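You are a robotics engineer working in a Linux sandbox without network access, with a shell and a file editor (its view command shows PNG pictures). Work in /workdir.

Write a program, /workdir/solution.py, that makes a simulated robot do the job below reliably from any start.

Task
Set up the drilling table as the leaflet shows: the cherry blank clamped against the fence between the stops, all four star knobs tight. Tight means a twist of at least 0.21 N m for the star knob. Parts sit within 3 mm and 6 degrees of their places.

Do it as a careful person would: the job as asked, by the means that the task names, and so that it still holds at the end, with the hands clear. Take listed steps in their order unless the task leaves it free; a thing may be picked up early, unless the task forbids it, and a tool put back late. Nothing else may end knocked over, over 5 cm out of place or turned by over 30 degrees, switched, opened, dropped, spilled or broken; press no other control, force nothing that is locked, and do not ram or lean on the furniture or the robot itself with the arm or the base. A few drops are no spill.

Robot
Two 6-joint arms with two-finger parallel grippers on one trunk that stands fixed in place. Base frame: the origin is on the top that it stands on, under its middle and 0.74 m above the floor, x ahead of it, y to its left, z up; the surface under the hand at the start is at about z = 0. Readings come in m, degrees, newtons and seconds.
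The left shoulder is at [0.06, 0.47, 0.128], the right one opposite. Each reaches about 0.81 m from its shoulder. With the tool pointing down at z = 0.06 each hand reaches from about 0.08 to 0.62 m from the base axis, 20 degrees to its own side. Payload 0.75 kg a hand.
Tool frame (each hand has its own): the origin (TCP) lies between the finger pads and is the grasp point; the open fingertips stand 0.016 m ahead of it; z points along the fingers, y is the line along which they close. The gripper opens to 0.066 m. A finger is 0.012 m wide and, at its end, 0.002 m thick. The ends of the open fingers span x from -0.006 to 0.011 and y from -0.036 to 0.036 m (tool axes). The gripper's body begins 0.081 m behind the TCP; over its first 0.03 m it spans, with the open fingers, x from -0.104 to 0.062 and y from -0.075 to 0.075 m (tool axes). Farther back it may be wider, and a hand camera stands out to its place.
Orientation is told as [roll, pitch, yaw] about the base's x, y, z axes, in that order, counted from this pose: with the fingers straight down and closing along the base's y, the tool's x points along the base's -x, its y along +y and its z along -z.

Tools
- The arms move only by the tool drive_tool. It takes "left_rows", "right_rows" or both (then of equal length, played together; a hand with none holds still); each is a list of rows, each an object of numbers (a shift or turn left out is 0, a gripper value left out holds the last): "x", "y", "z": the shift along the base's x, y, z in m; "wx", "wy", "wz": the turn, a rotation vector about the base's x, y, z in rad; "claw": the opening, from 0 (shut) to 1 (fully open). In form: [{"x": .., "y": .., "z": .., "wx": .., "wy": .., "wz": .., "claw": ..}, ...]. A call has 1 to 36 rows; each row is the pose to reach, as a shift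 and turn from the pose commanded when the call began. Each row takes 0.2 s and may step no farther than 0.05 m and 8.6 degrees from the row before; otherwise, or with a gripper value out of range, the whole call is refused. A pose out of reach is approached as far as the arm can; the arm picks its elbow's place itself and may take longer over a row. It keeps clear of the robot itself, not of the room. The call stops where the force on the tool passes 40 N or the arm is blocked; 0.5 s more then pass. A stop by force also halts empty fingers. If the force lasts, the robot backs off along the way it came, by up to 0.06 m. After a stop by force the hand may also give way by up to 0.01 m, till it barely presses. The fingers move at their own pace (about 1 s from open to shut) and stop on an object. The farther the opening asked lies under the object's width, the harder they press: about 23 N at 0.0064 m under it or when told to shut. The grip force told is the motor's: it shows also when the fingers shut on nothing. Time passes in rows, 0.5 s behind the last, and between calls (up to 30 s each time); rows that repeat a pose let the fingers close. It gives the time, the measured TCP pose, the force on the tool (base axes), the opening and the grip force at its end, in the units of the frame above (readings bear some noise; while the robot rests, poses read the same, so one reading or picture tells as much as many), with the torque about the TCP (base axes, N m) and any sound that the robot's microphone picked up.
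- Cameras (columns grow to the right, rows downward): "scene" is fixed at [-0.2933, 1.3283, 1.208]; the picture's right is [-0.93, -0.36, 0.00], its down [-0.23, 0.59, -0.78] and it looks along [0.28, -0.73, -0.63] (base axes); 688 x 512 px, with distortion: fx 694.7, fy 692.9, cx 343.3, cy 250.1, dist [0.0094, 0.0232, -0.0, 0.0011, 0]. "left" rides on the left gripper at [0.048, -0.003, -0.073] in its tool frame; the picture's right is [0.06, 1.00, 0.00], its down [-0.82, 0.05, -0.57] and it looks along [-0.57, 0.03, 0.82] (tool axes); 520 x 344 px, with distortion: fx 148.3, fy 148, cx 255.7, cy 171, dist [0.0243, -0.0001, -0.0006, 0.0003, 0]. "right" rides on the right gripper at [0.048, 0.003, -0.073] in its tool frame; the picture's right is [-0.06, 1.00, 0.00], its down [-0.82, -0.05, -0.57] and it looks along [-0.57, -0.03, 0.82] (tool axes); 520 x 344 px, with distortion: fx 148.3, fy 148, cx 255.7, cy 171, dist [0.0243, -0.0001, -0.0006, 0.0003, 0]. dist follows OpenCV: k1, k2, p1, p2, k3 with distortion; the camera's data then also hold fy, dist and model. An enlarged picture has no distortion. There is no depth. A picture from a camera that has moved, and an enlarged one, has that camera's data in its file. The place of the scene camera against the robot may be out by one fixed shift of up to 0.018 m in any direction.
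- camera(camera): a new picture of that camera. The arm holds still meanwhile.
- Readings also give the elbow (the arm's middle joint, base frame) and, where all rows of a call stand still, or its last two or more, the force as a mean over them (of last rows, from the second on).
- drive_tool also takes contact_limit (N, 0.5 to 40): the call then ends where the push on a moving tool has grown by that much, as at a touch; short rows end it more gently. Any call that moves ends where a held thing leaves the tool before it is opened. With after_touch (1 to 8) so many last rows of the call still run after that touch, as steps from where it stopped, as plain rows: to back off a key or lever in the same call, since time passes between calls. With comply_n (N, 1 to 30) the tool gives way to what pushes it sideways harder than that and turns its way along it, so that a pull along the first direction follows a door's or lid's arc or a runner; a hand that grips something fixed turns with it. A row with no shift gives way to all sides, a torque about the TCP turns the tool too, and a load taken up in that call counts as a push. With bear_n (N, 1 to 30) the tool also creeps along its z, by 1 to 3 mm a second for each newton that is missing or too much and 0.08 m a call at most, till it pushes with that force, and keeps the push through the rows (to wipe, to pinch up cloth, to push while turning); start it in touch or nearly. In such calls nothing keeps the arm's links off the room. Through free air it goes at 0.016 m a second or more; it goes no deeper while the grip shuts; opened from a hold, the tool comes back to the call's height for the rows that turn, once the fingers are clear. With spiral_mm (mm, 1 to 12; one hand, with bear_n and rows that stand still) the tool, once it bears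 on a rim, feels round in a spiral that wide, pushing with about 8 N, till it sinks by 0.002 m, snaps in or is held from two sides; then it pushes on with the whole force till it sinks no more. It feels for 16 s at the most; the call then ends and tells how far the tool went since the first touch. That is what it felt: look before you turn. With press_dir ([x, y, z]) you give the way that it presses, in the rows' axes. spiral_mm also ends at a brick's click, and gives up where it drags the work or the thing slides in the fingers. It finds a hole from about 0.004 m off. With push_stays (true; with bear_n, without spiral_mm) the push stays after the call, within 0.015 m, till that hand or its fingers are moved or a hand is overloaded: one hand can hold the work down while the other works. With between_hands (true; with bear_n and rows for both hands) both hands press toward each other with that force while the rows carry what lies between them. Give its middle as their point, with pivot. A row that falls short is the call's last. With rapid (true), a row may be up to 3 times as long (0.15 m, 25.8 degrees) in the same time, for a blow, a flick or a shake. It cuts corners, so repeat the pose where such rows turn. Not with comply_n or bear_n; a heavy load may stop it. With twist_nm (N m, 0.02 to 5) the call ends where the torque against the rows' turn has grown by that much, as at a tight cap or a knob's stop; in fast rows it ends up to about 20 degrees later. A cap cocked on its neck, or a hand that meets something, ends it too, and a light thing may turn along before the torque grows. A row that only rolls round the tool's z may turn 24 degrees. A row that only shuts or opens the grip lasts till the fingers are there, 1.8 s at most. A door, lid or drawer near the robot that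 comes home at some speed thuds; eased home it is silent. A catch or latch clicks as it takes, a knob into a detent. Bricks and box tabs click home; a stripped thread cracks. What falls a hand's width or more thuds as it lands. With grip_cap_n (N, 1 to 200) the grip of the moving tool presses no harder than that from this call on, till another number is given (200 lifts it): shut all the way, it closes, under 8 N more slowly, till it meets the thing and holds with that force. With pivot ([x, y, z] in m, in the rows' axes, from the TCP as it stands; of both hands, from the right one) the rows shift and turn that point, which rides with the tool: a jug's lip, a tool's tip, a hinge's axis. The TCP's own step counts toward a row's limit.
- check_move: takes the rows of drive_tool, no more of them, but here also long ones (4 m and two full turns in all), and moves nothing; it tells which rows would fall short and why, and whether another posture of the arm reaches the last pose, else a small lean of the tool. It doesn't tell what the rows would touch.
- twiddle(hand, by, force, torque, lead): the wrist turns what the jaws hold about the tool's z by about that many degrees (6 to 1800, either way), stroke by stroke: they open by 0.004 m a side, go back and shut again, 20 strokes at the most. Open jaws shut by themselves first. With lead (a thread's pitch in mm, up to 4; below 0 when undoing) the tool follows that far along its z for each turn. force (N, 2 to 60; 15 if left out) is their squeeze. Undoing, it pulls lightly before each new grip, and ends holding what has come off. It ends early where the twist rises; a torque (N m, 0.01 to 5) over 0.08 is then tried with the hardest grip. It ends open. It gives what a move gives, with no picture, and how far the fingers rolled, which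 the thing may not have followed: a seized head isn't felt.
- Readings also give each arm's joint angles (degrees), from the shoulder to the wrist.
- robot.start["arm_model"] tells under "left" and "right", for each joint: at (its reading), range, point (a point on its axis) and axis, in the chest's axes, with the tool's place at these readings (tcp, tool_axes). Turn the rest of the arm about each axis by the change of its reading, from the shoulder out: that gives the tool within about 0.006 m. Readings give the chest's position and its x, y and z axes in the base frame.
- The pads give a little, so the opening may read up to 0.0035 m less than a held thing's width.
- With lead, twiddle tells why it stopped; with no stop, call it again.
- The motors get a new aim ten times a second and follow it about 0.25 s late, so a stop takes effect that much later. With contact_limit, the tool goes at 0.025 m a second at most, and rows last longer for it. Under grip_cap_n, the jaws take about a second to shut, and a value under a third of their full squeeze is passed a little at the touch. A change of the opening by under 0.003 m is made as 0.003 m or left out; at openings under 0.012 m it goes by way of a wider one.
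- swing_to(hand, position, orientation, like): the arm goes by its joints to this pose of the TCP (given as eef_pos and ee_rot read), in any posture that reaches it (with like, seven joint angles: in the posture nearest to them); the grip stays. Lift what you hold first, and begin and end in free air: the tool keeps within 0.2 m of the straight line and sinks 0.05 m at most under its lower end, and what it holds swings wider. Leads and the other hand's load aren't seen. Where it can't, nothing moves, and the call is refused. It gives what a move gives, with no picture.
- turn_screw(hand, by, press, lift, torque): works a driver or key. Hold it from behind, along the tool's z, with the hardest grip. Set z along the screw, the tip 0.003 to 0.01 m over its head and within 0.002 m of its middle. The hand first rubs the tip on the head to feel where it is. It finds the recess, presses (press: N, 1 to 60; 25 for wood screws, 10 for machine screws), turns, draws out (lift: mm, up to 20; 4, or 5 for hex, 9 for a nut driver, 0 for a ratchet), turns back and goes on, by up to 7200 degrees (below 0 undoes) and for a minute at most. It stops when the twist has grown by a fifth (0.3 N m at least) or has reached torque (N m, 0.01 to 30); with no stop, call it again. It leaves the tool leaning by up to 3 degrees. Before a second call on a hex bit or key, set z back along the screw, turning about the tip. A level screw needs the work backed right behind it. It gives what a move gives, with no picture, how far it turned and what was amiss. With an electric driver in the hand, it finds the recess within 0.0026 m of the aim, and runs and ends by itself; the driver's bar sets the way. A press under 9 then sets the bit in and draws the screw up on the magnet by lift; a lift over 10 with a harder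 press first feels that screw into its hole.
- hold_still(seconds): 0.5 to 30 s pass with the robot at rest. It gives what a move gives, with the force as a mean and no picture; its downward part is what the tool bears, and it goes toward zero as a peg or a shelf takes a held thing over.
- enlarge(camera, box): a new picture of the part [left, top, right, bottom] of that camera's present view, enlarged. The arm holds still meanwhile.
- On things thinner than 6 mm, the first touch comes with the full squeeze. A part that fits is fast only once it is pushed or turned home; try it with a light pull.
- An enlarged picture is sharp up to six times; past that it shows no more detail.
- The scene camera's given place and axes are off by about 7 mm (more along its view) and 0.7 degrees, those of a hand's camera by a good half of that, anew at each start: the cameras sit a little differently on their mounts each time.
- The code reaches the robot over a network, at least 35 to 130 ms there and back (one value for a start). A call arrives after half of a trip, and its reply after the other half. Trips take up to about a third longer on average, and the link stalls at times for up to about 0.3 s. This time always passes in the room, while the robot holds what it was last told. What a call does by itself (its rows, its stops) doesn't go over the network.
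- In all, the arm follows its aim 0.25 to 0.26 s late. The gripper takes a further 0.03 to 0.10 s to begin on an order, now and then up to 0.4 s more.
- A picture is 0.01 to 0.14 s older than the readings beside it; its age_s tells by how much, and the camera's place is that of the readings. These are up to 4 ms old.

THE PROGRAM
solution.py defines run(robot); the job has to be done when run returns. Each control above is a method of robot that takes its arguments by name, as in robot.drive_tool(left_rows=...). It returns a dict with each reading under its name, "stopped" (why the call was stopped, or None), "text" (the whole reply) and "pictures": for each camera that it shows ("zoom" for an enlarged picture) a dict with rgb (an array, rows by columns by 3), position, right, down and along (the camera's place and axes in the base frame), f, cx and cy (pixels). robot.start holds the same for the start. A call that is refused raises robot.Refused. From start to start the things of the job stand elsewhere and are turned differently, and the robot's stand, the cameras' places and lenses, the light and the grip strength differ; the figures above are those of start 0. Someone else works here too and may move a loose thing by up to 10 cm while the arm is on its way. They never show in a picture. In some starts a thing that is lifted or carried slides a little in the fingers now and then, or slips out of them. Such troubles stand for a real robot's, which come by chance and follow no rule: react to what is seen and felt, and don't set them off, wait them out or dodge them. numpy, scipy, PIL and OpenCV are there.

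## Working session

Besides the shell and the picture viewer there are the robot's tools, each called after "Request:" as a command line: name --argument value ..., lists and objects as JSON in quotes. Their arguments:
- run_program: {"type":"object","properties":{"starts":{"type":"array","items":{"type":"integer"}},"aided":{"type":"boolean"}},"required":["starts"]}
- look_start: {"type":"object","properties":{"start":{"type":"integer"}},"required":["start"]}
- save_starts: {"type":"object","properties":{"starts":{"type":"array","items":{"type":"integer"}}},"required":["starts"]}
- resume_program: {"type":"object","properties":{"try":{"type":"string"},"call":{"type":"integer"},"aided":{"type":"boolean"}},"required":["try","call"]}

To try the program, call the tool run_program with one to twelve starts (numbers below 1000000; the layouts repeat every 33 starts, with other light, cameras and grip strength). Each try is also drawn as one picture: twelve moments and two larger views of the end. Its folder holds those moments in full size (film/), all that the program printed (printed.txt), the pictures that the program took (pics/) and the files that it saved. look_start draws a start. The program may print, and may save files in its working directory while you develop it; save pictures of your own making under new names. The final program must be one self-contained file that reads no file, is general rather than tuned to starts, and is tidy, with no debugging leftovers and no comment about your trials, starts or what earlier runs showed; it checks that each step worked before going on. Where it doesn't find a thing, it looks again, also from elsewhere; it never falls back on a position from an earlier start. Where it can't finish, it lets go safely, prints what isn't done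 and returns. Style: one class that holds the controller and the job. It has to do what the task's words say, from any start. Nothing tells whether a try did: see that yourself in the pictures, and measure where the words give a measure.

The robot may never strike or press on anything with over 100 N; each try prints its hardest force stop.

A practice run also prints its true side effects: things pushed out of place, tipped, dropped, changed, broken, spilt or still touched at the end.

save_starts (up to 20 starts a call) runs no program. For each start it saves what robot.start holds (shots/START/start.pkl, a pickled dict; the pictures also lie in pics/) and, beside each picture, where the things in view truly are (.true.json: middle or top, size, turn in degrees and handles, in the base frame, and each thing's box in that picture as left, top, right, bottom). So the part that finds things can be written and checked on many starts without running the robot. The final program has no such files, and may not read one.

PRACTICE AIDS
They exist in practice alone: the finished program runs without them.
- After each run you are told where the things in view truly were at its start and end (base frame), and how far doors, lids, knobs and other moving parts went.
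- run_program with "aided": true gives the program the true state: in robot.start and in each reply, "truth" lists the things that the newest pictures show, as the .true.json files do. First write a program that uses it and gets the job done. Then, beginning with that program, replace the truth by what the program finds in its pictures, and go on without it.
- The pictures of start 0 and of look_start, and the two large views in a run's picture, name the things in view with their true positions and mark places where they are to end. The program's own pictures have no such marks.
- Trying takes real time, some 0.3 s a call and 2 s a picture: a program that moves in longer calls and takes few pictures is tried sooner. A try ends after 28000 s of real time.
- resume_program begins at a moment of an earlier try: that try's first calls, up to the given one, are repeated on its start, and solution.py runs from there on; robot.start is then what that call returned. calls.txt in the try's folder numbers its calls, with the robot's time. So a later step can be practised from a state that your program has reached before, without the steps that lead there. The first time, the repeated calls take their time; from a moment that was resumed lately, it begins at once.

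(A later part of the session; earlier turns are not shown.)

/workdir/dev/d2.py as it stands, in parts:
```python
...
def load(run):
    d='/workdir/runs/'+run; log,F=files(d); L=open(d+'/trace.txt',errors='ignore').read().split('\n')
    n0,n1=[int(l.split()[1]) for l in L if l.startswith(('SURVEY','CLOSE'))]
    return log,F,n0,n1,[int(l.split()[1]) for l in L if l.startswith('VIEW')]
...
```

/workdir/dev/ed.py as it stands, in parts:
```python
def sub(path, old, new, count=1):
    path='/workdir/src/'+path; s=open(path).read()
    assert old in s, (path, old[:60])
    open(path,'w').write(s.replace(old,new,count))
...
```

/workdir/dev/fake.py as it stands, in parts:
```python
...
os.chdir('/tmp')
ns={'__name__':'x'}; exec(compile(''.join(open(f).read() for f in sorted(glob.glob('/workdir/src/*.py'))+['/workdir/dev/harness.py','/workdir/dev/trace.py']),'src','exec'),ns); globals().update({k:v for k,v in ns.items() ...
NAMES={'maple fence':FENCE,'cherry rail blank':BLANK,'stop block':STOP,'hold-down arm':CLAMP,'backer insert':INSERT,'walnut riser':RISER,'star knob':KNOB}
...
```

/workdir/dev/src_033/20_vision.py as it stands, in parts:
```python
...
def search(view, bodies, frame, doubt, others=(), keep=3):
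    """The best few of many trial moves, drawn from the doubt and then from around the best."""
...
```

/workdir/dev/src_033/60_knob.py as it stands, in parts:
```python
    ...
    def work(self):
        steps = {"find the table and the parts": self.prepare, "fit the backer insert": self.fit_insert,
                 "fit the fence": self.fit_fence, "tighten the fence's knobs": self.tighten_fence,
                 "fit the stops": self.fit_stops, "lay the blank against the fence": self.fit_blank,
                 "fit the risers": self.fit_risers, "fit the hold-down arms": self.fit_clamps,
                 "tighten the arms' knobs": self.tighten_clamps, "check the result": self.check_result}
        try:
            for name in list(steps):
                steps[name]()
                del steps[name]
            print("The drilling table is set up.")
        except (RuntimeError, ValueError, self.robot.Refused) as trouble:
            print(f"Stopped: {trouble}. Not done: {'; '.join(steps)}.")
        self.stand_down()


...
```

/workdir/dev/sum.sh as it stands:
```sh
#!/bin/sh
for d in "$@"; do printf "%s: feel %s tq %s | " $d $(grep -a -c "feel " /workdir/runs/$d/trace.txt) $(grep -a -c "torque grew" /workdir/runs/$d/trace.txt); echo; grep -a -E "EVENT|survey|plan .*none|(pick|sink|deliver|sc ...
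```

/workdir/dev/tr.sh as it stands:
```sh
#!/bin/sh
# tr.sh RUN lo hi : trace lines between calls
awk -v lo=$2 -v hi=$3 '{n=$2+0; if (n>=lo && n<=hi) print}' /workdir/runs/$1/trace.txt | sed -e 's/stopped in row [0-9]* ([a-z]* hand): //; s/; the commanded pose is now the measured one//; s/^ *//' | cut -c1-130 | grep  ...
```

Request:
run_program --starts '[75,84,88,89,90,91,92,94,95,98]'

```text
start 75: the program ran to its end; ended at 2470 s after 1025 calls; force stops 0; side effects: none; picture: runs/033_start75/film.png
truly, at the start (base frame, m): drilling table middle [0.395, -0.04, 0.044], turned -90.0 degrees; backer insert middle [0.284, 0.321, 0.009], turned 78.0 degrees; maple fence middle [0.231, -0.056, 0.029], turned -94.0 degrees; cherry rail blank middle [0.312, 0.219, 0.01], turned 10.0 degrees; stop block middle [0.101, 0.112, 0.029], turned 39.0 degrees; walnut riser middle [0.483, -0.258, 0.015], turned -91.0 degrees; hold-down arm middle [0.49, -0.368, 0.008], turned 23.0 degrees; stop block middle [0.377, 0.401, 0.029], turned 18.0 degrees; walnut riser middle [0.063, -0.074, 0.015], turned 73.0 degrees; hold-down arm middle [0.37, -0.355, 0.008], turned -8.0 degrees; star knob middle [0.168, -0.299, 0.011], turned -34.0 degrees; star knob middle [0.233, -0.474, 0.011], turned -41.0 degrees; star knob middle [0.306, -0.379, 0.011], turned -48.0 degrees; star knob middle [0.204, -0.364, 0.011], turned -48.0 degrees; drilling table leaflet middle [0.637, -0.013, 0.133], turned -94.0 degrees
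truly, at the end (base frame, m): drilling table middle [0.394, -0.039, 0.044], turned -90.0 degrees; backer insert middle [0.414, -0.039, 0.021], turned 0.0 degrees; maple fence middle [0.465, -0.038, 0.059], turned -90.0 degrees; cherry rail blank middle [0.417, -0.036, 0.04], turned -90.0 degrees; stop block middle [0.466, -0.173, 0.06], turned -89.0 degrees; walnut riser middle [0.35, -0.109, 0.04], turned -90.0 degrees; hold-down arm middle [0.375, 0.031, 0.057], turned -89.0 degrees; stop block middle [0.464, 0.098, 0.06], turned 89.0 degrees; walnut riser middle [0.35, 0.031, 0.04], turned -90.0 degrees; hold-down arm middle [0.376, -0.109, 0.057], turned -90.0 degrees; star knob middle [0.35, -0.109, 0.076], turned -92.0 degrees; star knob middle [0.349, 0.031, 0.076], turned 52.0 degrees; star knob middle [0.464, 0.032, 0.085], turned -85.0 degrees; star knob middle [0.465, -0.108, 0.085], turned -92.0 degrees
The drilling table is set up.
cpu 164 calls 1026

start 84: the program ran to its end; ended at 2714 s after 1202 calls; force stops 0; side effects: none; picture: runs/033_start84/film.png
truly, at the start (base frame, m): drilling table middle [0.395, 0.06, 0.044], turned -90.0 degrees; backer insert middle [0.33, 0.448, 0.009], turned -146.0 degrees; maple fence middle [0.22, 0.04, 0.029], turned -88.0 degrees; cherry rail blank middle [0.384, 0.313, 0.01], turned 9.0 degrees; stop block middle [0.063, 0.147, 0.029], turned -161.0 degrees; walnut riser middle [0.152, -0.097, 0.015], turned -35.0 degrees; hold-down arm middle [0.077, -0.151, 0.008], turned -11.0 degrees; stop block middle [0.608, 0.466, 0.029], turned 53.0 degrees; walnut riser middle [0.433, -0.297, 0.015], turned -70.0 degrees; hold-down arm middle [0.054, -0.243, 0.008], turned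 -87.0 degrees; star knob middle [0.156, -0.227, 0.011], turned 159.0 degrees; star knob middle [0.249, -0.408, 0.011], turned 1.0 degrees; star knob middle [0.247, -0.256, 0.011], turned -87.0 degrees; star knob middle [0.312, -0.347, 0.011], turned -29.0 degrees; drilling table leaflet middle [0.624, 0.067, 0.133], turned -90.0 degrees
truly, at the end (base frame, m): drilling table middle [0.392, 0.061, 0.044], turned -90.0 degrees; backer insert middle [0.412, 0.061, 0.021], turned 180.0 degrees; maple fence middle [0.462, 0.06, 0.059], turned -90.0 degrees; cherry rail blank middle [0.414, 0.061, 0.04], turned -90.0 degrees; stop block middle [0.462, -0.076, 0.06], turned 90.0 degrees; walnut riser middle [0.347, -0.009, 0.04], turned -90.0 degrees; hold-down arm middle [0.373, -0.009, 0.057], turned -90.0 degrees; stop block middle [0.462, 0.196, 0.06], turned 89.0 degrees; walnut riser middle [0.348, 0.131, 0.04], turned 90.0 degrees; hold-down arm middle [0.374, 0.13, 0.057], turned -90.0 degrees; star knob middle [0.463, 0.13, 0.085], turned 131.0 degrees; star knob middle [0.348, 0.131, 0.076], turned 75.0 degrees; star knob middle [0.347, -0.009, 0.076], turned -162.0 degrees; star knob middle [0.462, -0.01, 0.085], turned -21.0 degrees
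The drilling table is set up.
cpu 190 calls 1203

start 88: the program ran to its end; ended at 2636 s after 1156 calls; force stops 0; side effects: none; picture: runs/033_start88/film.png
truly, at the start (base frame, m): drilling table middle [0.395, 0.06, 0.044], turned -90.0 degrees; backer insert middle [0.22, 0.378, 0.009], turned 175.0 degrees; maple fence middle [0.227, 0.052, 0.029], turned -87.0 degrees; cherry rail blank middle [0.424, 0.323, 0.01], turned -10.0 degrees; stop block middle [0.075, 0.256, 0.029], turned 86.0 degrees; walnut riser middle [0.537, -0.221, 0.015], turned 61.0 degrees; hold-down arm middle [0.428, -0.325, 0.008], turned 172.0 degrees; stop block middle [0.327, 0.459, 0.029], turned 101.0 degrees; walnut riser middle [0.1, -0.319, 0.015], turned 105.0 degrees; hold-down arm middle [0.14, -0.104, 0.008], turned 168.0 degrees; star knob middle [0.156, -0.247, 0.011], turned -103.0 degrees; star knob middle [0.246, -0.272, 0.011], turned -85.0 degrees; star knob middle [0.311, -0.26, 0.011], turned 104.0 degrees; star knob middle [0.308, -0.355, 0.011], turned -20.0 degrees; drilling table leaflet middle [0.68, 0.129, 0.133], turned -95.0 degrees
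truly, at the end (base frame, m): drilling table middle [0.39, 0.059, 0.044], turned -90.0 degrees; backer insert middle [0.41, 0.058, 0.021], turned -180.0 degrees; maple fence middle [0.459, 0.06, 0.059], turned 90.0 degrees; cherry rail blank middle [0.412, 0.059, 0.04], turned -90.0 degrees; stop block middle [0.459, 0.196, 0.06], turned 90.0 degrees; walnut riser middle [0.345, -0.011, 0.04], turned 90.0 degrees; hold-down arm middle [0.371, 0.128, 0.057], turned -90.0 degrees; stop block middle [0.46, -0.076, 0.06], turned -89.0 degrees; walnut riser middle [0.344, 0.129, 0.04], turned 90.0 degrees; hold-down arm middle [0.372, -0.011, 0.057], turned -90.0 degrees; star knob middle [0.345, -0.012, 0.076], turned -126.0 degrees; star knob middle [0.46, -0.011, 0.085], turned -145.0 degrees; star knob middle [0.344, 0.128, 0.076], turned 107.0 degrees; star knob middle [0.459, 0.129, 0.085], turned 11.0 degrees
The drilling table is set up.
cpu 237 calls 1157

start 89: the program ran to its end; ended at 2522 s after 1095 calls; force stops 0; side effects: none; picture: runs/033_start89/film.png
truly, at the start (base frame, m): drilling table middle [0.395, 0.06, 0.044], turned -90.0 degrees; backer insert middle [0.365, 0.451, 0.009], turned -109.0 degrees; maple fence middle [0.228, 0.065, 0.029], turned -87.0 degrees; cherry rail blank middle [0.456, 0.309, 0.01], turned 14.0 degrees; stop block middle [0.281, 0.345, 0.029], turned 23.0 degrees; walnut riser middle [0.118, 0.153, 0.015], turned 112.0 degrees; hold-down arm middle [0.43, -0.313, 0.008], turned -12.0 degrees; stop block middle [0.242, 0.487, 0.029], turned -55.0 degrees; walnut riser middle [0.426, -0.156, 0.015], turned 156.0 degrees; hold-down arm middle [0.505, -0.251, 0.008], turned -176.0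 degrees; star knob middle [0.133, -0.203, 0.011], turned -93.0 degrees; star knob middle [0.201, -0.283, 0.011], turned -101.0 degrees; star knob middle [0.368, -0.234, 0.011], turned -97.0 degrees; star knob middle [0.312, -0.321, 0.011], turned -21.0 degrees; drilling table leaflet middle [0.645, -0.022, 0.133], turned -90.0 degrees
truly, at the end (base frame, m): drilling table middle [0.393, 0.06, 0.044], turned -91.0 degrees; backer insert middle [0.413, 0.059, 0.021], turned 89.0 degrees; maple fence middle [0.464, 0.059, 0.059], turned -90.0 degrees; cherry rail blank middle [0.416, 0.06, 0.04], turned -90.0 degrees; stop block middle [0.463, -0.075, 0.06], turned -90.0 degrees; walnut riser middle [0.349, 0.13, 0.04], turned 89.0 degrees; hold-down arm middle [0.374, -0.01, 0.057], turned -91.0 degrees; stop block middle [0.465, 0.195, 0.06], turned 89.0 degrees; walnut riser middle [0.348, -0.01, 0.04], turned 90.0 degrees; hold-down arm middle [0.376, 0.129, 0.057], turned -91.0 degrees; star knob middle [0.464, 0.129, 0.085], turned -63.0 degrees; star knob middle [0.347, -0.01, 0.076], turned -175.0 degrees; star knob middle [0.462, -0.011, 0.085], turned -139.0 degrees; star knob middle [0.349, 0.13, 0.076], turned -63.0 degrees
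The drilling table is set up.
cpu 220 calls 1096

start 90: the program ran to its end; ended at 2942 s after 1271 calls; force stops 0; side effects: none; picture: runs/033_start90/film.png
truly, at the start (base frame, m): drilling table middle [0.395, 0.06, 0.044], turned -90.0 degrees; backer insert middle [0.454, 0.486, 0.009], turned 52.0 degrees; maple fence middle [0.239, 0.059, 0.029], turned -89.0 degrees; cherry rail blank middle [0.355, 0.343, 0.01], turned -7.0 degrees; stop block middle [0.108, 0.272, 0.029], turned -78.0 degrees; walnut riser middle [0.431, -0.27, 0.015], turned 71.0 degrees; hold-down arm middle [0.426, -0.192, 0.008], turned -104.0 degrees; stop block middle [0.26, 0.469, 0.029], turned -58.0 degrees; walnut riser middle [0.133, -0.063, 0.015], turned 29.0 degrees; hold-down arm middle [0.14, -0.177, 0.008], turned -99.0 degrees; star knob middle [0.144, -0.293, 0.011], turned -95.0 degrees; star knob middle [0.234, -0.336, 0.011], turned 124.0 degrees; star knob middle [0.318, -0.251, 0.011], turned -50.0 degrees; star knob middle [0.23, -0.269, 0.011], turned -37.0 degrees; drilling table leaflet middle [0.64, -0.026, 0.133], turned -89.0 degrees
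truly, at the end (base frame, m): drilling table middle [0.393, 0.061, 0.044], turned -89.0 degrees; backer insert middle [0.413, 0.061, 0.021], turned 0.0 degrees; maple fence middle [0.463, 0.062, 0.059], turned -89.0 degrees; cherry rail blank middle [0.416, 0.06, 0.04], turned -89.0 degrees; stop block middle [0.462, 0.197, 0.06], turned -89.0 degrees; walnut riser middle [0.348, -0.009, 0.04], turned 91.0 degrees; hold-down arm middle [0.375, 0.131, 0.057], turned -90.0 degrees; stop block middle [0.465, -0.074, 0.06], turned 92.0 degrees; walnut riser middle [0.348, 0.131, 0.04], turned 91.0 degrees; hold-down arm middle [0.376, -0.008, 0.057], turned -89.0 degrees; star knob middle [0.347, 0.131, 0.076], turned 132.0 degrees; star knob middle [0.349, -0.009, 0.076], turned 76.0 degrees; star knob middle [0.464, -0.008, 0.085], turned -115.0 degrees; star knob middle [0.462, 0.132, 0.085], turned -20.0 degrees
The drilling table is set up.
cpu 314 calls 1272

start 91: the program ran to its end; ended at 2442 s after 1079 calls; force stops 0; side effects: none; picture: runs/033_start91/film.png
truly, at the start (base frame, m): drilling table middle [0.395, 0.06, 0.044], turned -90.0 degrees; backer insert middle [0.504, 0.378, 0.009], turned -113.0 degrees; maple fence middle [0.209, -0.016, 0.029], turned 79.0 degrees; cherry rail blank middle [0.384, 0.282, 0.01], turned 0.0 degrees; stop block middle [0.052, 0.131, 0.029], turned -138.0 degrees; walnut riser middle [0.437, -0.338, 0.015], turned 162.0 degrees; hold-down arm middle [0.443, -0.257, 0.008], turned -125.0 degrees; stop block middle [0.311, 0.503, 0.029], turned 38.0 degrees; walnut riser middle [0.416, -0.165, 0.015], turned 147.0 degrees; hold-down arm middle [0.159, -0.348, 0.008], turned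 171.0 degrees; star knob middle [0.172, -0.249, 0.011], turned -129.0 degrees; star knob middle [0.234, -0.373, 0.011], turned 99.0 degrees; star knob middle [0.262, -0.239, 0.011], turned -149.0 degrees; star knob middle [0.356, -0.282, 0.011], turned -58.0 degrees; drilling table leaflet middle [0.664, -0.028, 0.133], turned -100.0 degrees
truly, at the end (base frame, m): drilling table middle [0.394, 0.061, 0.044], turned -90.0 degrees; backer insert middle [0.413, 0.062, 0.021], turned -90.0 degrees; maple fence middle [0.464, 0.062, 0.059], turned 90.0 degrees; cherry rail blank middle [0.416, 0.06, 0.04], turned 90.0 degrees; stop block middle [0.464, -0.074, 0.06], turned 90.0 degrees; walnut riser middle [0.35, -0.009, 0.04], turned -90.0 degrees; hold-down arm middle [0.376, -0.009, 0.057], turned -90.0 degrees; stop block middle [0.463, 0.198, 0.06], turned 90.0 degrees; walnut riser middle [0.349, 0.13, 0.04], turned -90.0 degrees; hold-down arm middle [0.375, 0.13, 0.057], turned -90.0 degrees; star knob middle [0.463, 0.132, 0.085], turned -150.0 degrees; star knob middle [0.348, 0.131, 0.076], turned 175.0 degrees; star knob middle [0.349, -0.009, 0.076], turned 166.0 degrees; star knob middle [0.464, -0.008, 0.085], turned -88.0 degrees
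The drilling table is set up.
cpu 179 calls 1080

start 92: the program ran to its end; ended at 3233 s after 1390 calls; force stops 0; side effects: none; picture: runs/033_start92/film.png
truly, at the start (base frame, m): drilling table middle [0.395, -0.04, 0.044], turned -90.0 degrees; backer insert middle [0.464, 0.221, 0.009], turned 138.0 degrees; maple fence middle [0.236, -0.031, 0.029], turned -87.0 degrees; cherry rail blank middle [0.275, 0.223, 0.01], turned -179.0 degrees; stop block middle [0.04, 0.236, 0.029], turned -86.0 degrees; walnut riser middle [0.157, 0.134, 0.015], turned 52.0 degrees; hold-down arm middle [0.111, -0.189, 0.008], turned -48.0 degrees; stop block middle [0.599, 0.385, 0.029], turned 82.0 degrees; walnut riser middle [0.399, -0.363, 0.015], turned -127.0 degrees; hold-down arm middle [0.606, -0.339, 0.008], turned 134.0 degrees; star knob middle [0.153, -0.332, 0.011], turned -147.0 degrees; star knob middle [0.215, -0.455, 0.011], turned -57.0 degrees; star knob middle [0.264, -0.381, 0.011], turned -67.0 degrees; star knob middle [0.402, -0.485, 0.011], turned -51.0 degrees; drilling table leaflet middle [0.661, 0.063, 0.133], turned -93.0 degrees
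truly, at the end (base frame, m): drilling table middle [0.396, -0.044, 0.044], turned -90.0 degrees; backer insert middle [0.416, -0.044, 0.021], turned 90.0 degrees; maple fence middle [0.466, -0.044, 0.059], turned -90.0 degrees; cherry rail blank middle [0.419, -0.045, 0.04], turned -90.0 degrees; stop block middle [0.466, -0.18, 0.06], turned 91.0 degrees; walnut riser middle [0.351, 0.026, 0.04], turned 90.0 degrees; hold-down arm middle [0.378, -0.115, 0.057], turned -90.0 degrees; stop block middle [0.466, 0.092, 0.06], turned -90.0 degrees; walnut riser middle [0.35, -0.114, 0.04], turned -90.0 degrees; hold-down arm middle [0.378, 0.026, 0.057], turned -90.0 degrees; star knob middle [0.466, 0.026, 0.085], turned -64.0 degrees; star knob middle [0.351, 0.026, 0.076], turned 138.0 degrees; star knob middle [0.351, -0.114, 0.076], turned -120.0 degrees; star knob middle [0.466, -0.114, 0.085], turned -52.0 degrees
The drilling table is set up.
cpu 336 calls 1391

start 94: the program ran to its end; ended at 2852 s after 1199 calls; force stops 0; side effects: none; picture: runs/033_start94/film.png
truly, at the start (base frame, m): drilling table middle [0.395, 0.06, 0.044], turned -90.0 degrees; backer insert middle [0.495, 0.456, 0.009], turned -59.0 degrees; maple fence middle [0.193, 0.069, 0.029], turned -105.0 degrees; cherry rail blank middle [0.368, 0.336, 0.01], turned 179.0 degrees; stop block middle [0.339, 0.468, 0.029], turned -144.0 degrees; walnut riser middle [0.186, -0.372, 0.015], turned -164.0 degrees; hold-down arm middle [0.425, -0.318, 0.008], turned -53.0 degrees; stop block middle [0.269, 0.429, 0.029], turned 175.0 degrees; walnut riser middle [0.049, -0.132, 0.015], turned -35.0 degrees; hold-down arm middle [0.432, -0.209, 0.008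], turned -102.0 degrees; star knob middle [0.231, -0.291, 0.011], turned -77.0 degrees; star knob middle [0.329, -0.413, 0.011], turned -31.0 degrees; star knob middle [0.294, -0.262, 0.011], turned -46.0 degrees; star knob middle [0.308, -0.337, 0.011], turned -24.0 degrees; drilling table leaflet middle [0.641, 0.153, 0.133], turned -87.0 degrees
truly, at the end (base frame, m): drilling table middle [0.394, 0.061, 0.044], turned -90.0 degrees; backer insert middle [0.414, 0.061, 0.021], turned -90.0 degrees; maple fence middle [0.465, 0.06, 0.059], turned -90.0 degrees; cherry rail blank middle [0.417, 0.061, 0.04], turned 90.0 degrees; stop block middle [0.465, -0.075, 0.06], turned 90.0 degrees; walnut riser middle [0.35, -0.009, 0.04], turned -90.0 degrees; hold-down arm middle [0.376, -0.009, 0.057], turned -90.0 degrees; stop block middle [0.464, 0.196, 0.06], turned -90.0 degrees; walnut riser middle [0.348, 0.131, 0.04], turned 91.0 degrees; hold-down arm middle [0.375, 0.131, 0.057], turned -90.0 degrees; star knob middle [0.348, 0.131, 0.076], turned 177.0 degrees; star knob middle [0.349, -0.009, 0.076], turned -5.0 degrees; star knob middle [0.463, 0.131, 0.085], turned -31.0 degrees; star knob middle [0.464, -0.009, 0.085], turned -29.0 degrees
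The drilling table is set up.
cpu 216 calls 1200

start 95: the program ran to its end; ended at 2444 s after 1055 calls; force stops 0; side effects: none; picture: runs/033_start95/film.png
truly, at the start (base frame, m): drilling table middle [0.395, -0.04, 0.044], turned -90.0 degrees; backer insert middle [0.327, 0.342, 0.009], turned -112.0 degrees; maple fence middle [0.24, -0.062, 0.029], turned -89.0 degrees; cherry rail blank middle [0.361, 0.195, 0.01], turned 11.0 degrees; stop block middle [0.135, 0.322, 0.029], turned -70.0 degrees; walnut riser middle [0.103, -0.257, 0.015], turned -12.0 degrees; hold-down arm middle [0.42, -0.299, 0.008], turned 62.0 degrees; stop block middle [0.463, 0.408, 0.029], turned 147.0 degrees; walnut riser middle [0.172, -0.151, 0.015], turned -72.0 degrees; hold-down arm middle [0.27, -0.569, 0.008], turned -111.0 degrees; star knob middle [0.241, -0.326, 0.011], turned -90.0 degrees; star knob middle [0.232, -0.392, 0.011], turned -51.0 degrees; star knob middle [0.311, -0.384, 0.011], turned -76.0 degrees; star knob middle [0.389, -0.392, 0.011], turned -53.0 degrees
truly, at the end (base frame, m): drilling table middle [0.393, -0.04, 0.044], turned -90.0 degrees; backer insert middle [0.413, -0.039, 0.021], turned -180.0 degrees; maple fence middle [0.462, -0.039, 0.059], turned -90.0 degrees; cherry rail blank middle [0.415, -0.039, 0.04], turned -90.0 degrees; stop block middle [0.462, 0.097, 0.06], turned -90.0 degrees; walnut riser middle [0.348, -0.11, 0.04], turned -90.0 degrees; hold-down arm middle [0.374, 0.03, 0.057], turned -90.0 degrees; stop block middle [0.462, -0.175, 0.06], turned -90.0 degrees; walnut riser middle [0.347, 0.03, 0.04], turned -90.0 degrees; hold-down arm middle [0.375, -0.11, 0.057],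 turned -90.0 degrees; star knob middle [0.348, 0.03, 0.076], turned -165.0 degrees; star knob middle [0.348, -0.11, 0.076], turned -78.0 degrees; star knob middle [0.463, -0.109, 0.085], turned -59.0 degrees; star knob middle [0.463, 0.031, 0.085], turned -18.0 degrees
The drilling table is set up.
cpu 167 calls 1056

start 98: the program ran to its end; ended at 2588 s after 1130 calls; force stops 0; side effects: none; picture: runs/033_start98/film.png
truly, at the start (base frame, m): drilling table middle [0.395, 0.06, 0.044], turned -90.0 degrees; backer insert middle [0.44, 0.445, 0.009], turned -23.0 degrees; maple fence middle [0.233, 0.055, 0.029], turned -86.0 degrees; cherry rail blank middle [0.286, 0.314, 0.01], turned 2.0 degrees; stop block middle [0.362, 0.452, 0.029], turned 170.0 degrees; walnut riser middle [0.243, -0.322, 0.015], turned 165.0 degrees; hold-down arm middle [0.148, -0.147, 0.008], turned 84.0 degrees; stop block middle [0.066, 0.312, 0.029], turned 105.0 degrees; walnut riser middle [0.482, -0.4, 0.015], turned -165.0 degrees; hold-down arm middle [0.214, -0.428, 0.008], turned -135.0 degrees; star knob middle [0.209, -0.253, 0.011], turned -79.0 degrees; star knob middle [0.124, -0.308, 0.011], turned -57.0 degrees; star knob middle [0.335, -0.273, 0.011], turned -15.0 degrees; star knob middle [0.403, -0.228, 0.011], turned -35.0 degrees; drilling table leaflet middle [0.671, 0.138, 0.133], turned -92.0 degrees
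truly, at the end (base frame, m): drilling table middle [0.392, 0.062, 0.044], turned -89.0 degrees; backer insert middle [0.412, 0.062, 0.021], turned 1.0 degrees; maple fence middle [0.463, 0.063, 0.059], turned -89.0 degrees; cherry rail blank middle [0.415, 0.06, 0.04], turned -89.0 degrees; stop block middle [0.46, 0.198, 0.06], turned 91.0 degrees; walnut riser middle [0.347, 0.131, 0.04], turned -89.0 degrees; hold-down arm middle [0.376, -0.008, 0.057], turned -89.0 degrees; stop block middle [0.465, -0.073, 0.06], turned 92.0 degrees; walnut riser middle [0.348, -0.009, 0.04], turned -89.0 degrees; hold-down arm middle [0.372, 0.131, 0.057], turned -89.0 degrees; star knob middle [0.461, 0.133, 0.085], turned -112.0 degrees; star knob middle [0.346, 0.131, 0.076], turned 58.0 degrees; star knob middle [0.348, -0.009, 0.076], turned -1.0 degrees; star knob middle [0.463, -0.007, 0.085], turned -87.0 degrees
The drilling table is set up.
cpu 211 calls 1131
```

```bash
cd /workdir; sh dev/sum.sh $(cd runs; ls -d 033_*); for d in runs/033_*; do printf "%s: " $(basename $d); grep -a "twist .* tq 0.30" $d/trace.txt | awk '{printf "%s(%s %s %s op%s) ", $3, $12,$13,$14,$16}'; echo; done
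```

```text
033_start75: feel 2 tq 8 | 
033_start84: feel 2 tq 10 | 
033_start88: feel 3 tq 8 | 
  examine 120-121 False maple fence 0.24 -167.5 -7.8 -0.4 0.1 -1.0 3.1
  survey 122-162 [blank block block arm arm riser riser knob knob knob knob fence]
  pick 119-162 False
  deliver 119-162 False
033_start89: feel 1 tq 8 | 
  EVENT 498 left the held thing left the tool None [] held stop block 238.0 493.8 98.1 55.
  check_grip 499-498 False -153.6 428.2 34.1 0.0 0.1 35.3
  pick 492-503 False
  deliver 492-503 False
033_start90: feel 4 tq 8 | 
  deliver 621-645 False
  EVENT 820 right the held thing left the tool None [] held hold-down arm 424.6 -184.6 131.9 -
  travel 820-820 False r z27.0 err 195.2 -154.3 104.9 -1.8 -0.5 73.2 F [1 0 -1]
  approach 820-820 None
  put_back 821-823 None
  survey 824-864 [knob knob arm@179]
  deliver 811-864 False
033_start91: feel 3 tq 8 | 
033_start92: feel 3 tq 9 | 
  examine 187-188 False star knob 0.05 -131.5 -340.3 0.6 -0.1 0.3 51.5
  survey 189-238 [blank block block arm arm riser riser knob knob knob knob]
  pick 186-238 False
  deliver 186-238 False
  EVENT 693 left the held thing left the tool None [] held stop block 596.3 399.7 176.4 10
  travel 693-693 False l z148.2 err 126.3 298.8 28.2 -0.6 -0.2 -7.9 F [11 -2 4]
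  approach 693-693 None
  put_back 694-696 None
  survey 697-737 [blank arm arm riser riser knob knob block@179]
  deliver 684-737 False
033_start94: feel 9 tq 8 | 
  examine 84-85 False backer insert 0.01 100.8 396.0 -0.9 0.5 -0.0 31.1
  survey 86-126 [fence blank block block arm arm riser riser knob knob knob knob insert]
  pick 83-126 False
  deliver 83-126 False
033_start95: feel 6 tq 8 | 
033_start98: feel 1 tq 8 | 
  EVENT 807 right None None [right hand out of reach approached as far as the arm can] held None 211.6 -429.9 29.6 -1
  EVENT 808 right None None [right hand out of reach approached as far as the arm can] held None 212.1 -428.3 25.6 -1
  pick 803-813 False
  deliver 803-813 False
033_start75: False([-0.13, 0.06, -0.15] op32.0) False([0.0, 0.41, -0.44] op32.0) False([-0.34, 0.26, -0.07] op32.0) False([-0.1, 0.33, -0.09] op32.0) 
033_start84: True([-0.29, 0.02, -0.08] op31.6) False([-0.6, 0.14, -0.09] op32.0) False([0.15, 0.0, 0.01] op33.7) False([0.23, -0.34, -0.03] op32.0) True([0.36, 0.07, -0.03] op32.0) False([-0.26, 0.01, -0.06] op32.0) 
033_start88: False([0.1, -0.15, -0.05] op32.0) False([0.14, 0.17, 0.09] op33.0) False([0.0, 0.33, -0.01] op32.0) False([0.48, 0.05, -0.04] op32.0) 
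033_start89: False([-0.06, -0.16, -0.12] op32.0) False([0.05, 0.25, -0.06] op32.0) False([0.08, 0.22, 0.0] op32.0) False([0.34, 0.36, -0.09] op32.0) 
033_start90: False([0.25, 0.13, 0.12] op31.8) False([0.26, 0.13, 0.02] op34.3) False([-0.67, 0.12, -0.16] op31.8) False([-0.42, -0.19, -0.06] op31.8) 
033_start91: False([-0.38, -0.05, -0.17] op32.0) False([0.15, 0.37, -0.08] op32.0) False([0.13, -0.25, -0.07] op31.7) False([-0.15, -0.04, -0.17] op32.0) 
033_start92: False([0.07, 0.13, 0.0] op32.0) True([0.03, 0.35, -0.08] op31.7) False([-0.28, 0.04, -0.22] op31.9) False([0.07, -0.28, -0.07] op32.0) False([0.22, -0.06, -0.12] op31.9) 
033_start94: False([0.55, -0.07, 0.0] op31.9) False([-0.03, -0.36, -0.03] op32.2) False([0.05, -0.15, -0.14] op31.9) False([0.11, 0.32, -0.03] op31.9) 
033_start95: False([0.12, 0.32, -0.02] op32.1) False([-0.19, 0.21, -0.33] op32.1) False([-0.11, -0.12, -0.06] op31.9) False([0.14, 0.14, -0.04] op32.1) 
033_start98: False([0.2, -0.01, 0.06] op32.0) False([0.16, 0.24, -0.02] op33.8) False([-0.36, 0.21, -0.03] op32.2) False([-0.27, 0.01, -0.02] op32.0) 
```

View /workdir/runs/033_start92/film.png

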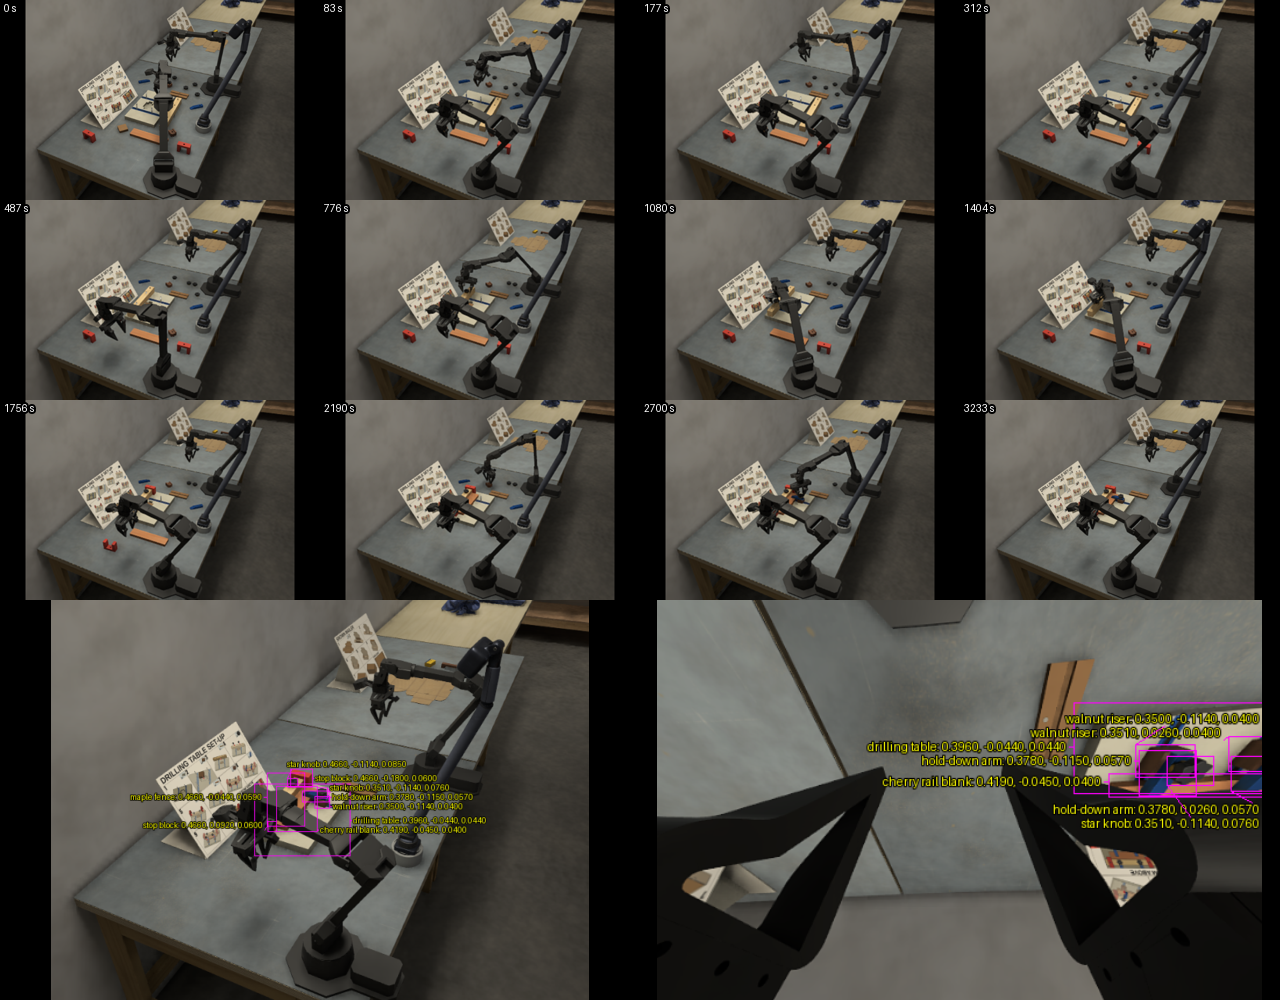

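```bash
cd /workdir; grep -a "torque grew" runs/033_start84/trace.txt | head -4 | cut -c1-260; cat > dev/g7.py <<'EOF'
import re,sys,glob,pickle,numpy as np
from scipy.spatial.transform import Rotation as R
for d in sorted(glob.glob('/workdir/runs/%s_*'%sys.argv[1])):
    log=pickle.load(open(d+'/log.pkl','rb')); out=[];tot=0;tail=[]
    for l in open(d+'/trace.txt',errors='ignore'):
        s=l.split()
        if s and s[0]=='twist':
            a,b=map(int,s[1].split('-')); hand='left' if 'left_rows' in log[a][1] else 'right'
            rot=[R.from_euler('xyz',log[n][2][hand+'_ee_rot'],degrees=True) for n in range(a-1,b+1)]
            ang=-sum(np.degrees((r1*r0.inv()).as_rotvec()[2]) for r0,r1 in zip(rot,rot[1:]))
            want=float(s[3])
            if s[2]=='True' or ang<-20: ang=ang%360 if want>100 else ang
            tot+=ang
            if s[7]=='0.30':
                m=re.search(r'grew by ([\d.]+)',log[b][2]['stopped'] or ''); tail.append('%+.0f:%s'%(ang,m[1] if m else '-'))
        if s and s[0]=='screw': out.append('%.0f[%s]%s'%(tot,' '.join(tail),'' if s[2]=='True' else 'FAIL')); tot=0; tail=[]
    print(d.split('/')[-1],' '.join(out))
EOF
python3 dev/g7.py 033
```

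```text
   EVENT 211 right stopped in row 6 (right hand): the torque grew by the amount asked; the commanded pose is now the measured one None [] held None 453.2 -20.2 93.8 -70
   EVENT 400 right stopped in row 3 (right hand): the torque grew by the amount asked; the commanded pose is now the measured one None [] held None 452.6 -20.0 97.6 -93
   EVENT 407 right stopped in row 8 (right hand): the torque grew by the amount asked; the commanded pose is now the measured one None [] held None 452.2 -19.4 96.2 -86
   EVENT 543 left stopped in row 10 (left hand): the torque grew by the amount asked; the commanded pose is now the measured one None [] held None 451.5 124.0 97.1 55.
033_start75 2205[+1:-] 2151[+13:-] 2224[+9:-] 2200[+6:-]
033_start84 2207[+22:- +7:-] 2204[+3:-] 2231[+6:-] 2239[+22:- +9:-]
033_start88 2188[+2:-] 2200[+9:-] 2202[+6:-] 2205[+9:-]
033_start89 2177[+9:-] 2181[+9:-] 2247[+6:-] 2193[+9:-]
033_start90 2241[+4:-] 2191[+10:-] 2237[+6:-] 2180[+10:-]
033_start91 2232[+2:-] 2192[+5:-] 2210[+3:-] 2198[+8:-]
033_start92 2529[+8:-] 2180[+22:- +13:-] 2237[+9:-] 2235[+7:-]
033_start94 2219[+8:-] 2196[+6:-] 2197[+6:-] 2195[+7:-]
033_start95 2174[+2:-] 2133[+7:-] 2196[+9:-] 2209[+9:-]
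033_start98 2135[+7:-] 2219[+12:-] 2195[+8:-] 2179[+8:-]
```

```bash
cd /workdir; sh dev/tr.sh 033_start90 620 660 "^(follow|m |claw|allows)" | head -24; echo; sh dev/tr.sh 033_start92 240 380 "^(follow|m |claw|allows)" | sed 's/tq 0.15 //; s/M \[.*\]//' | head -42; echo; sh dev/tr.sh 033_start98 802 818 "^(m |allows)" | head -22
```

```text
plan 620-620 cherry blank cost 2.5 left at [355.0, 345.0, 24.0] slant 3 via None
travel 621-621 True l z67.0 err 0.7 0.4 1.4 -0.1 -0.1 0.1 F [1, 1, 0]
examine 622-623 True cherry blank 0.95 -35.6 281.0 0.3 -0.1 0.3 82.8
check_grip 628-629 True -35.0 281.0 35.3 0.1 -0.1 -97.1
pick 621-629 True
travel 630-630 True l z60.6 err -0.9 0.7 0.0 0.3 0.1 -0.0 F [-3, 4, -4]
check_grip 631-632 True -5.2 1.6 38.9 -0.7 -0.4 179.9
check_grip 635-636 True -4.7 -1.2 34.0 1.2 -0.1 -179.9
approach 630-638 ..
lower 639-639 True level 0.0 miss 0.2 0.7 0.1 0.1 -0.2 0.0
check_grip 640-641 True -4.3 2.3 30.2 -1.1 0.2 -180.0
sink 639-641 True
let_go 642-643 None
examine 644-645 True cherry blank 0.93 -4.2 3.3 29.9 0.6 -0.1 180.0
deliver 621-645 False
plan 646-646 cherry blank cost 6.2 left at [390.0, 64.0, 51.0] slant 6 via None
travel 647-647 True l z87.5 err -0.2 0.3 -0.8 0.1 -0.0 -0.0 F [2, -3, 0]
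examine 648-649 True cherry blank 0.93 -4.2 3.3 29.9 0.2 -0.2 180.0
check_grip 654-655 True -3.3 3.3 64.0 0.1 0.3 -179.9
pick 647-655 True
travel 656-656 True l z61.5 err -0.4 -0.3 0.7 -0.1 -0.0 0.0 F [-2, 2, -4]
check_grip 657-658 True -4.7 -0.6 39.5 -0.2 -0.1 -180.0
approach 656-665 ..
deliver 647-673 True

travel 240-240 True r z61.9 err -1.9 -2.9 -2.1 0.0 0.1 -0.2 F [-4, 1, -4]
examine 241-242 True star knob 0.66 6.4 -444.5 1.5 1.8 0.3 128.5
check_grip 248-249 True 6.3 -442.5 35.6 -0.7 2.6 -52.0
pick 240-249 True
travel 250-250 True r z120.1 err 1.7 -3.4 4.1 0.1 -0.3 -0.0 F [-7, -7, -4]
check_grip 251-252 True 71.4 -74.0 97.4 -1.5 1.7 14.8
check_grip 256-257 True 70.5 -69.0 92.8 0.8 -1.3 15.1
approach 250-258 ..
lower 259-261 True level 0.0 miss -0.6 -0.2 1.4 -0.1 0.1 0.3
check_grip 262-263 True 68.6 -71.3 83.8 -1.9 1.8 15.1
sink 259-263 True
let_go 264-266 None
examine 267-268 True star knob 0.69 69.1 -71.1 84.1 -1.1 1.6 75.2
deliver 240-268 True
choose_stroke 269-268 right cost 4.4 swing 120 slant 0
travel 269-269 True r z138.0 err -1.6 1.8 -1.1 0.1 -0.1 0.0 F [12, 11, 4]
examine 270-271 True star knob 0.75 69.4 -70.5 84.8 -1.7 -0.9 135.4
twist 276-277 True 244 by 6.0 now -78.1  op 31.9
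twist 284-285 True 240 by 6.0 now -77.9  op 32.0
twist 291-292 True 241 by 6.0 now -78.1  op 32.0
twist 298-299 True 240 by 6.0 now -77.9  op 32.2
twist 305-306 True 241 by 6.0 now -78.4  op 32.2
twist 312-313 True 240 by 6.0 now -77.9  op 32.2
twist 319-320 True 241 by 6.0 now -78.0  op 32.6
twist 326-327 True 240 by 6.0 now -77.9  op 32.2
twist 334-335 True 241 by 6.0 now -78.1  op 32.6
twist 341-342 True 240 by 6.0 now -77.8  op 32.6
EVENT 349 right the torque grew by the amount asked None [] held None 473.9 -111.5 99.1 68
twist 349-349 False 241 by 6.0 now 44.9  op 32.0
EVENT 355 right the torque grew by the amount asked None [] held None 476.5 -109.6 93.4 55
twist 355-355 False 22 by 1.2 tq 0.30 now 36.2  op 32.0
examine 359-360 True star knob 0.75 68.9 -70.6 76.9 -1.0 -1.0 127.6
screw 269-360 True
plan 361-361 star knob cost 10.4 right at [160.0, -328.0, 26.0] slant 35 via None
travel 362-363 True r z62.2 err -1.5 -1.6 -1.1 -0.0 0.0 -0.1 F [-2, -3, 2]
examine 364-365 True star knob 0.62 -243.1 -287.6 1.4 -0.5 0.6 -147.0
check_grip 371-372 True -242.4 -287.5 36.6 -0.4 -0.1 -87.4
pick 362-372 True
travel 373-374 True r z120.0 err 2.8 -1.2 0.5 0.0 0.3 0.1 F [-1, -1, 0]
check_grip 375-376 True 70.4 71.9 97.5 0.5 0.6 15.5
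check_grip 380-381 True 70.1 70.9 92.1 0.2 0.1 15.3
approach 373-384 ..

travel 803-803 True r z52.1 err -0.0 -0.7 -0.4 0.1 -0.1 0.2 F [-4, 1, 0]
examine 804-805 True hold-down arm 0.80 -205.7 -466.3 -2.6 0.1 0.9 -45.7
follow 806-806 True r z37.5 err 0.9 -0.7 0.8 -0.3 -0.0 0.1 F [-2, -1, 0]
EVENT 807 right None None ['right hand out of reach, approached as far as the arm can'] held None 211.6 -429.9 29.6 -1
follow 807-807 False r z17.1 err 0.9 -1.9 12.5 -0.3 -0.1 0.2 F [0, -1, 7]
EVENT 808 right None None ['right hand out of reach, approached as far as the arm can'] held None 212.1 -428.3 25.6 -1
follow 808-808 False r z17.1 err 1.4 -0.3 8.4 0.1 -0.0 0.4 F [0, 0, 7]
follow 809-809 True r z51.5 err -1.5 -0.8 -1.1 -0.1 0.1 0.0 F [-4, 1, -3]
travel 810-811 True r z80.0 err -0.3 0.5 1.3 -0.1 -0.4 0.1 F [1, 0, 0]
recognise 812-813 True hold-down arm lean 1 at [ 210. -425.    4.]
look_over 810-813 True
find_again 810-813 None
pick 803-813 False
deliver 803-813 False
plan 814-824 hold-down arm cost 18.0 right at [214.0, -430.0, 17.0] slant 18 via ([230.0, 88.0, 0.0], 0)
```

```bash
cd /workdir; cat > /tmp/e.py <<'EOF'
import sys; sys.path.insert(0,'/workdir/dev')
from ed import *
sub('60_knob.py','except (RuntimeError, ValueError, self.robot.Refused) as trouble:','except (RuntimeError, ValueError, cv2.error, self.robot.Refused) as trouble:')
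EOF
python3 /tmp/e.py; ./mk.sh x8; rm -rf runs/0[01]*_start*
```

```text
(no output)
```

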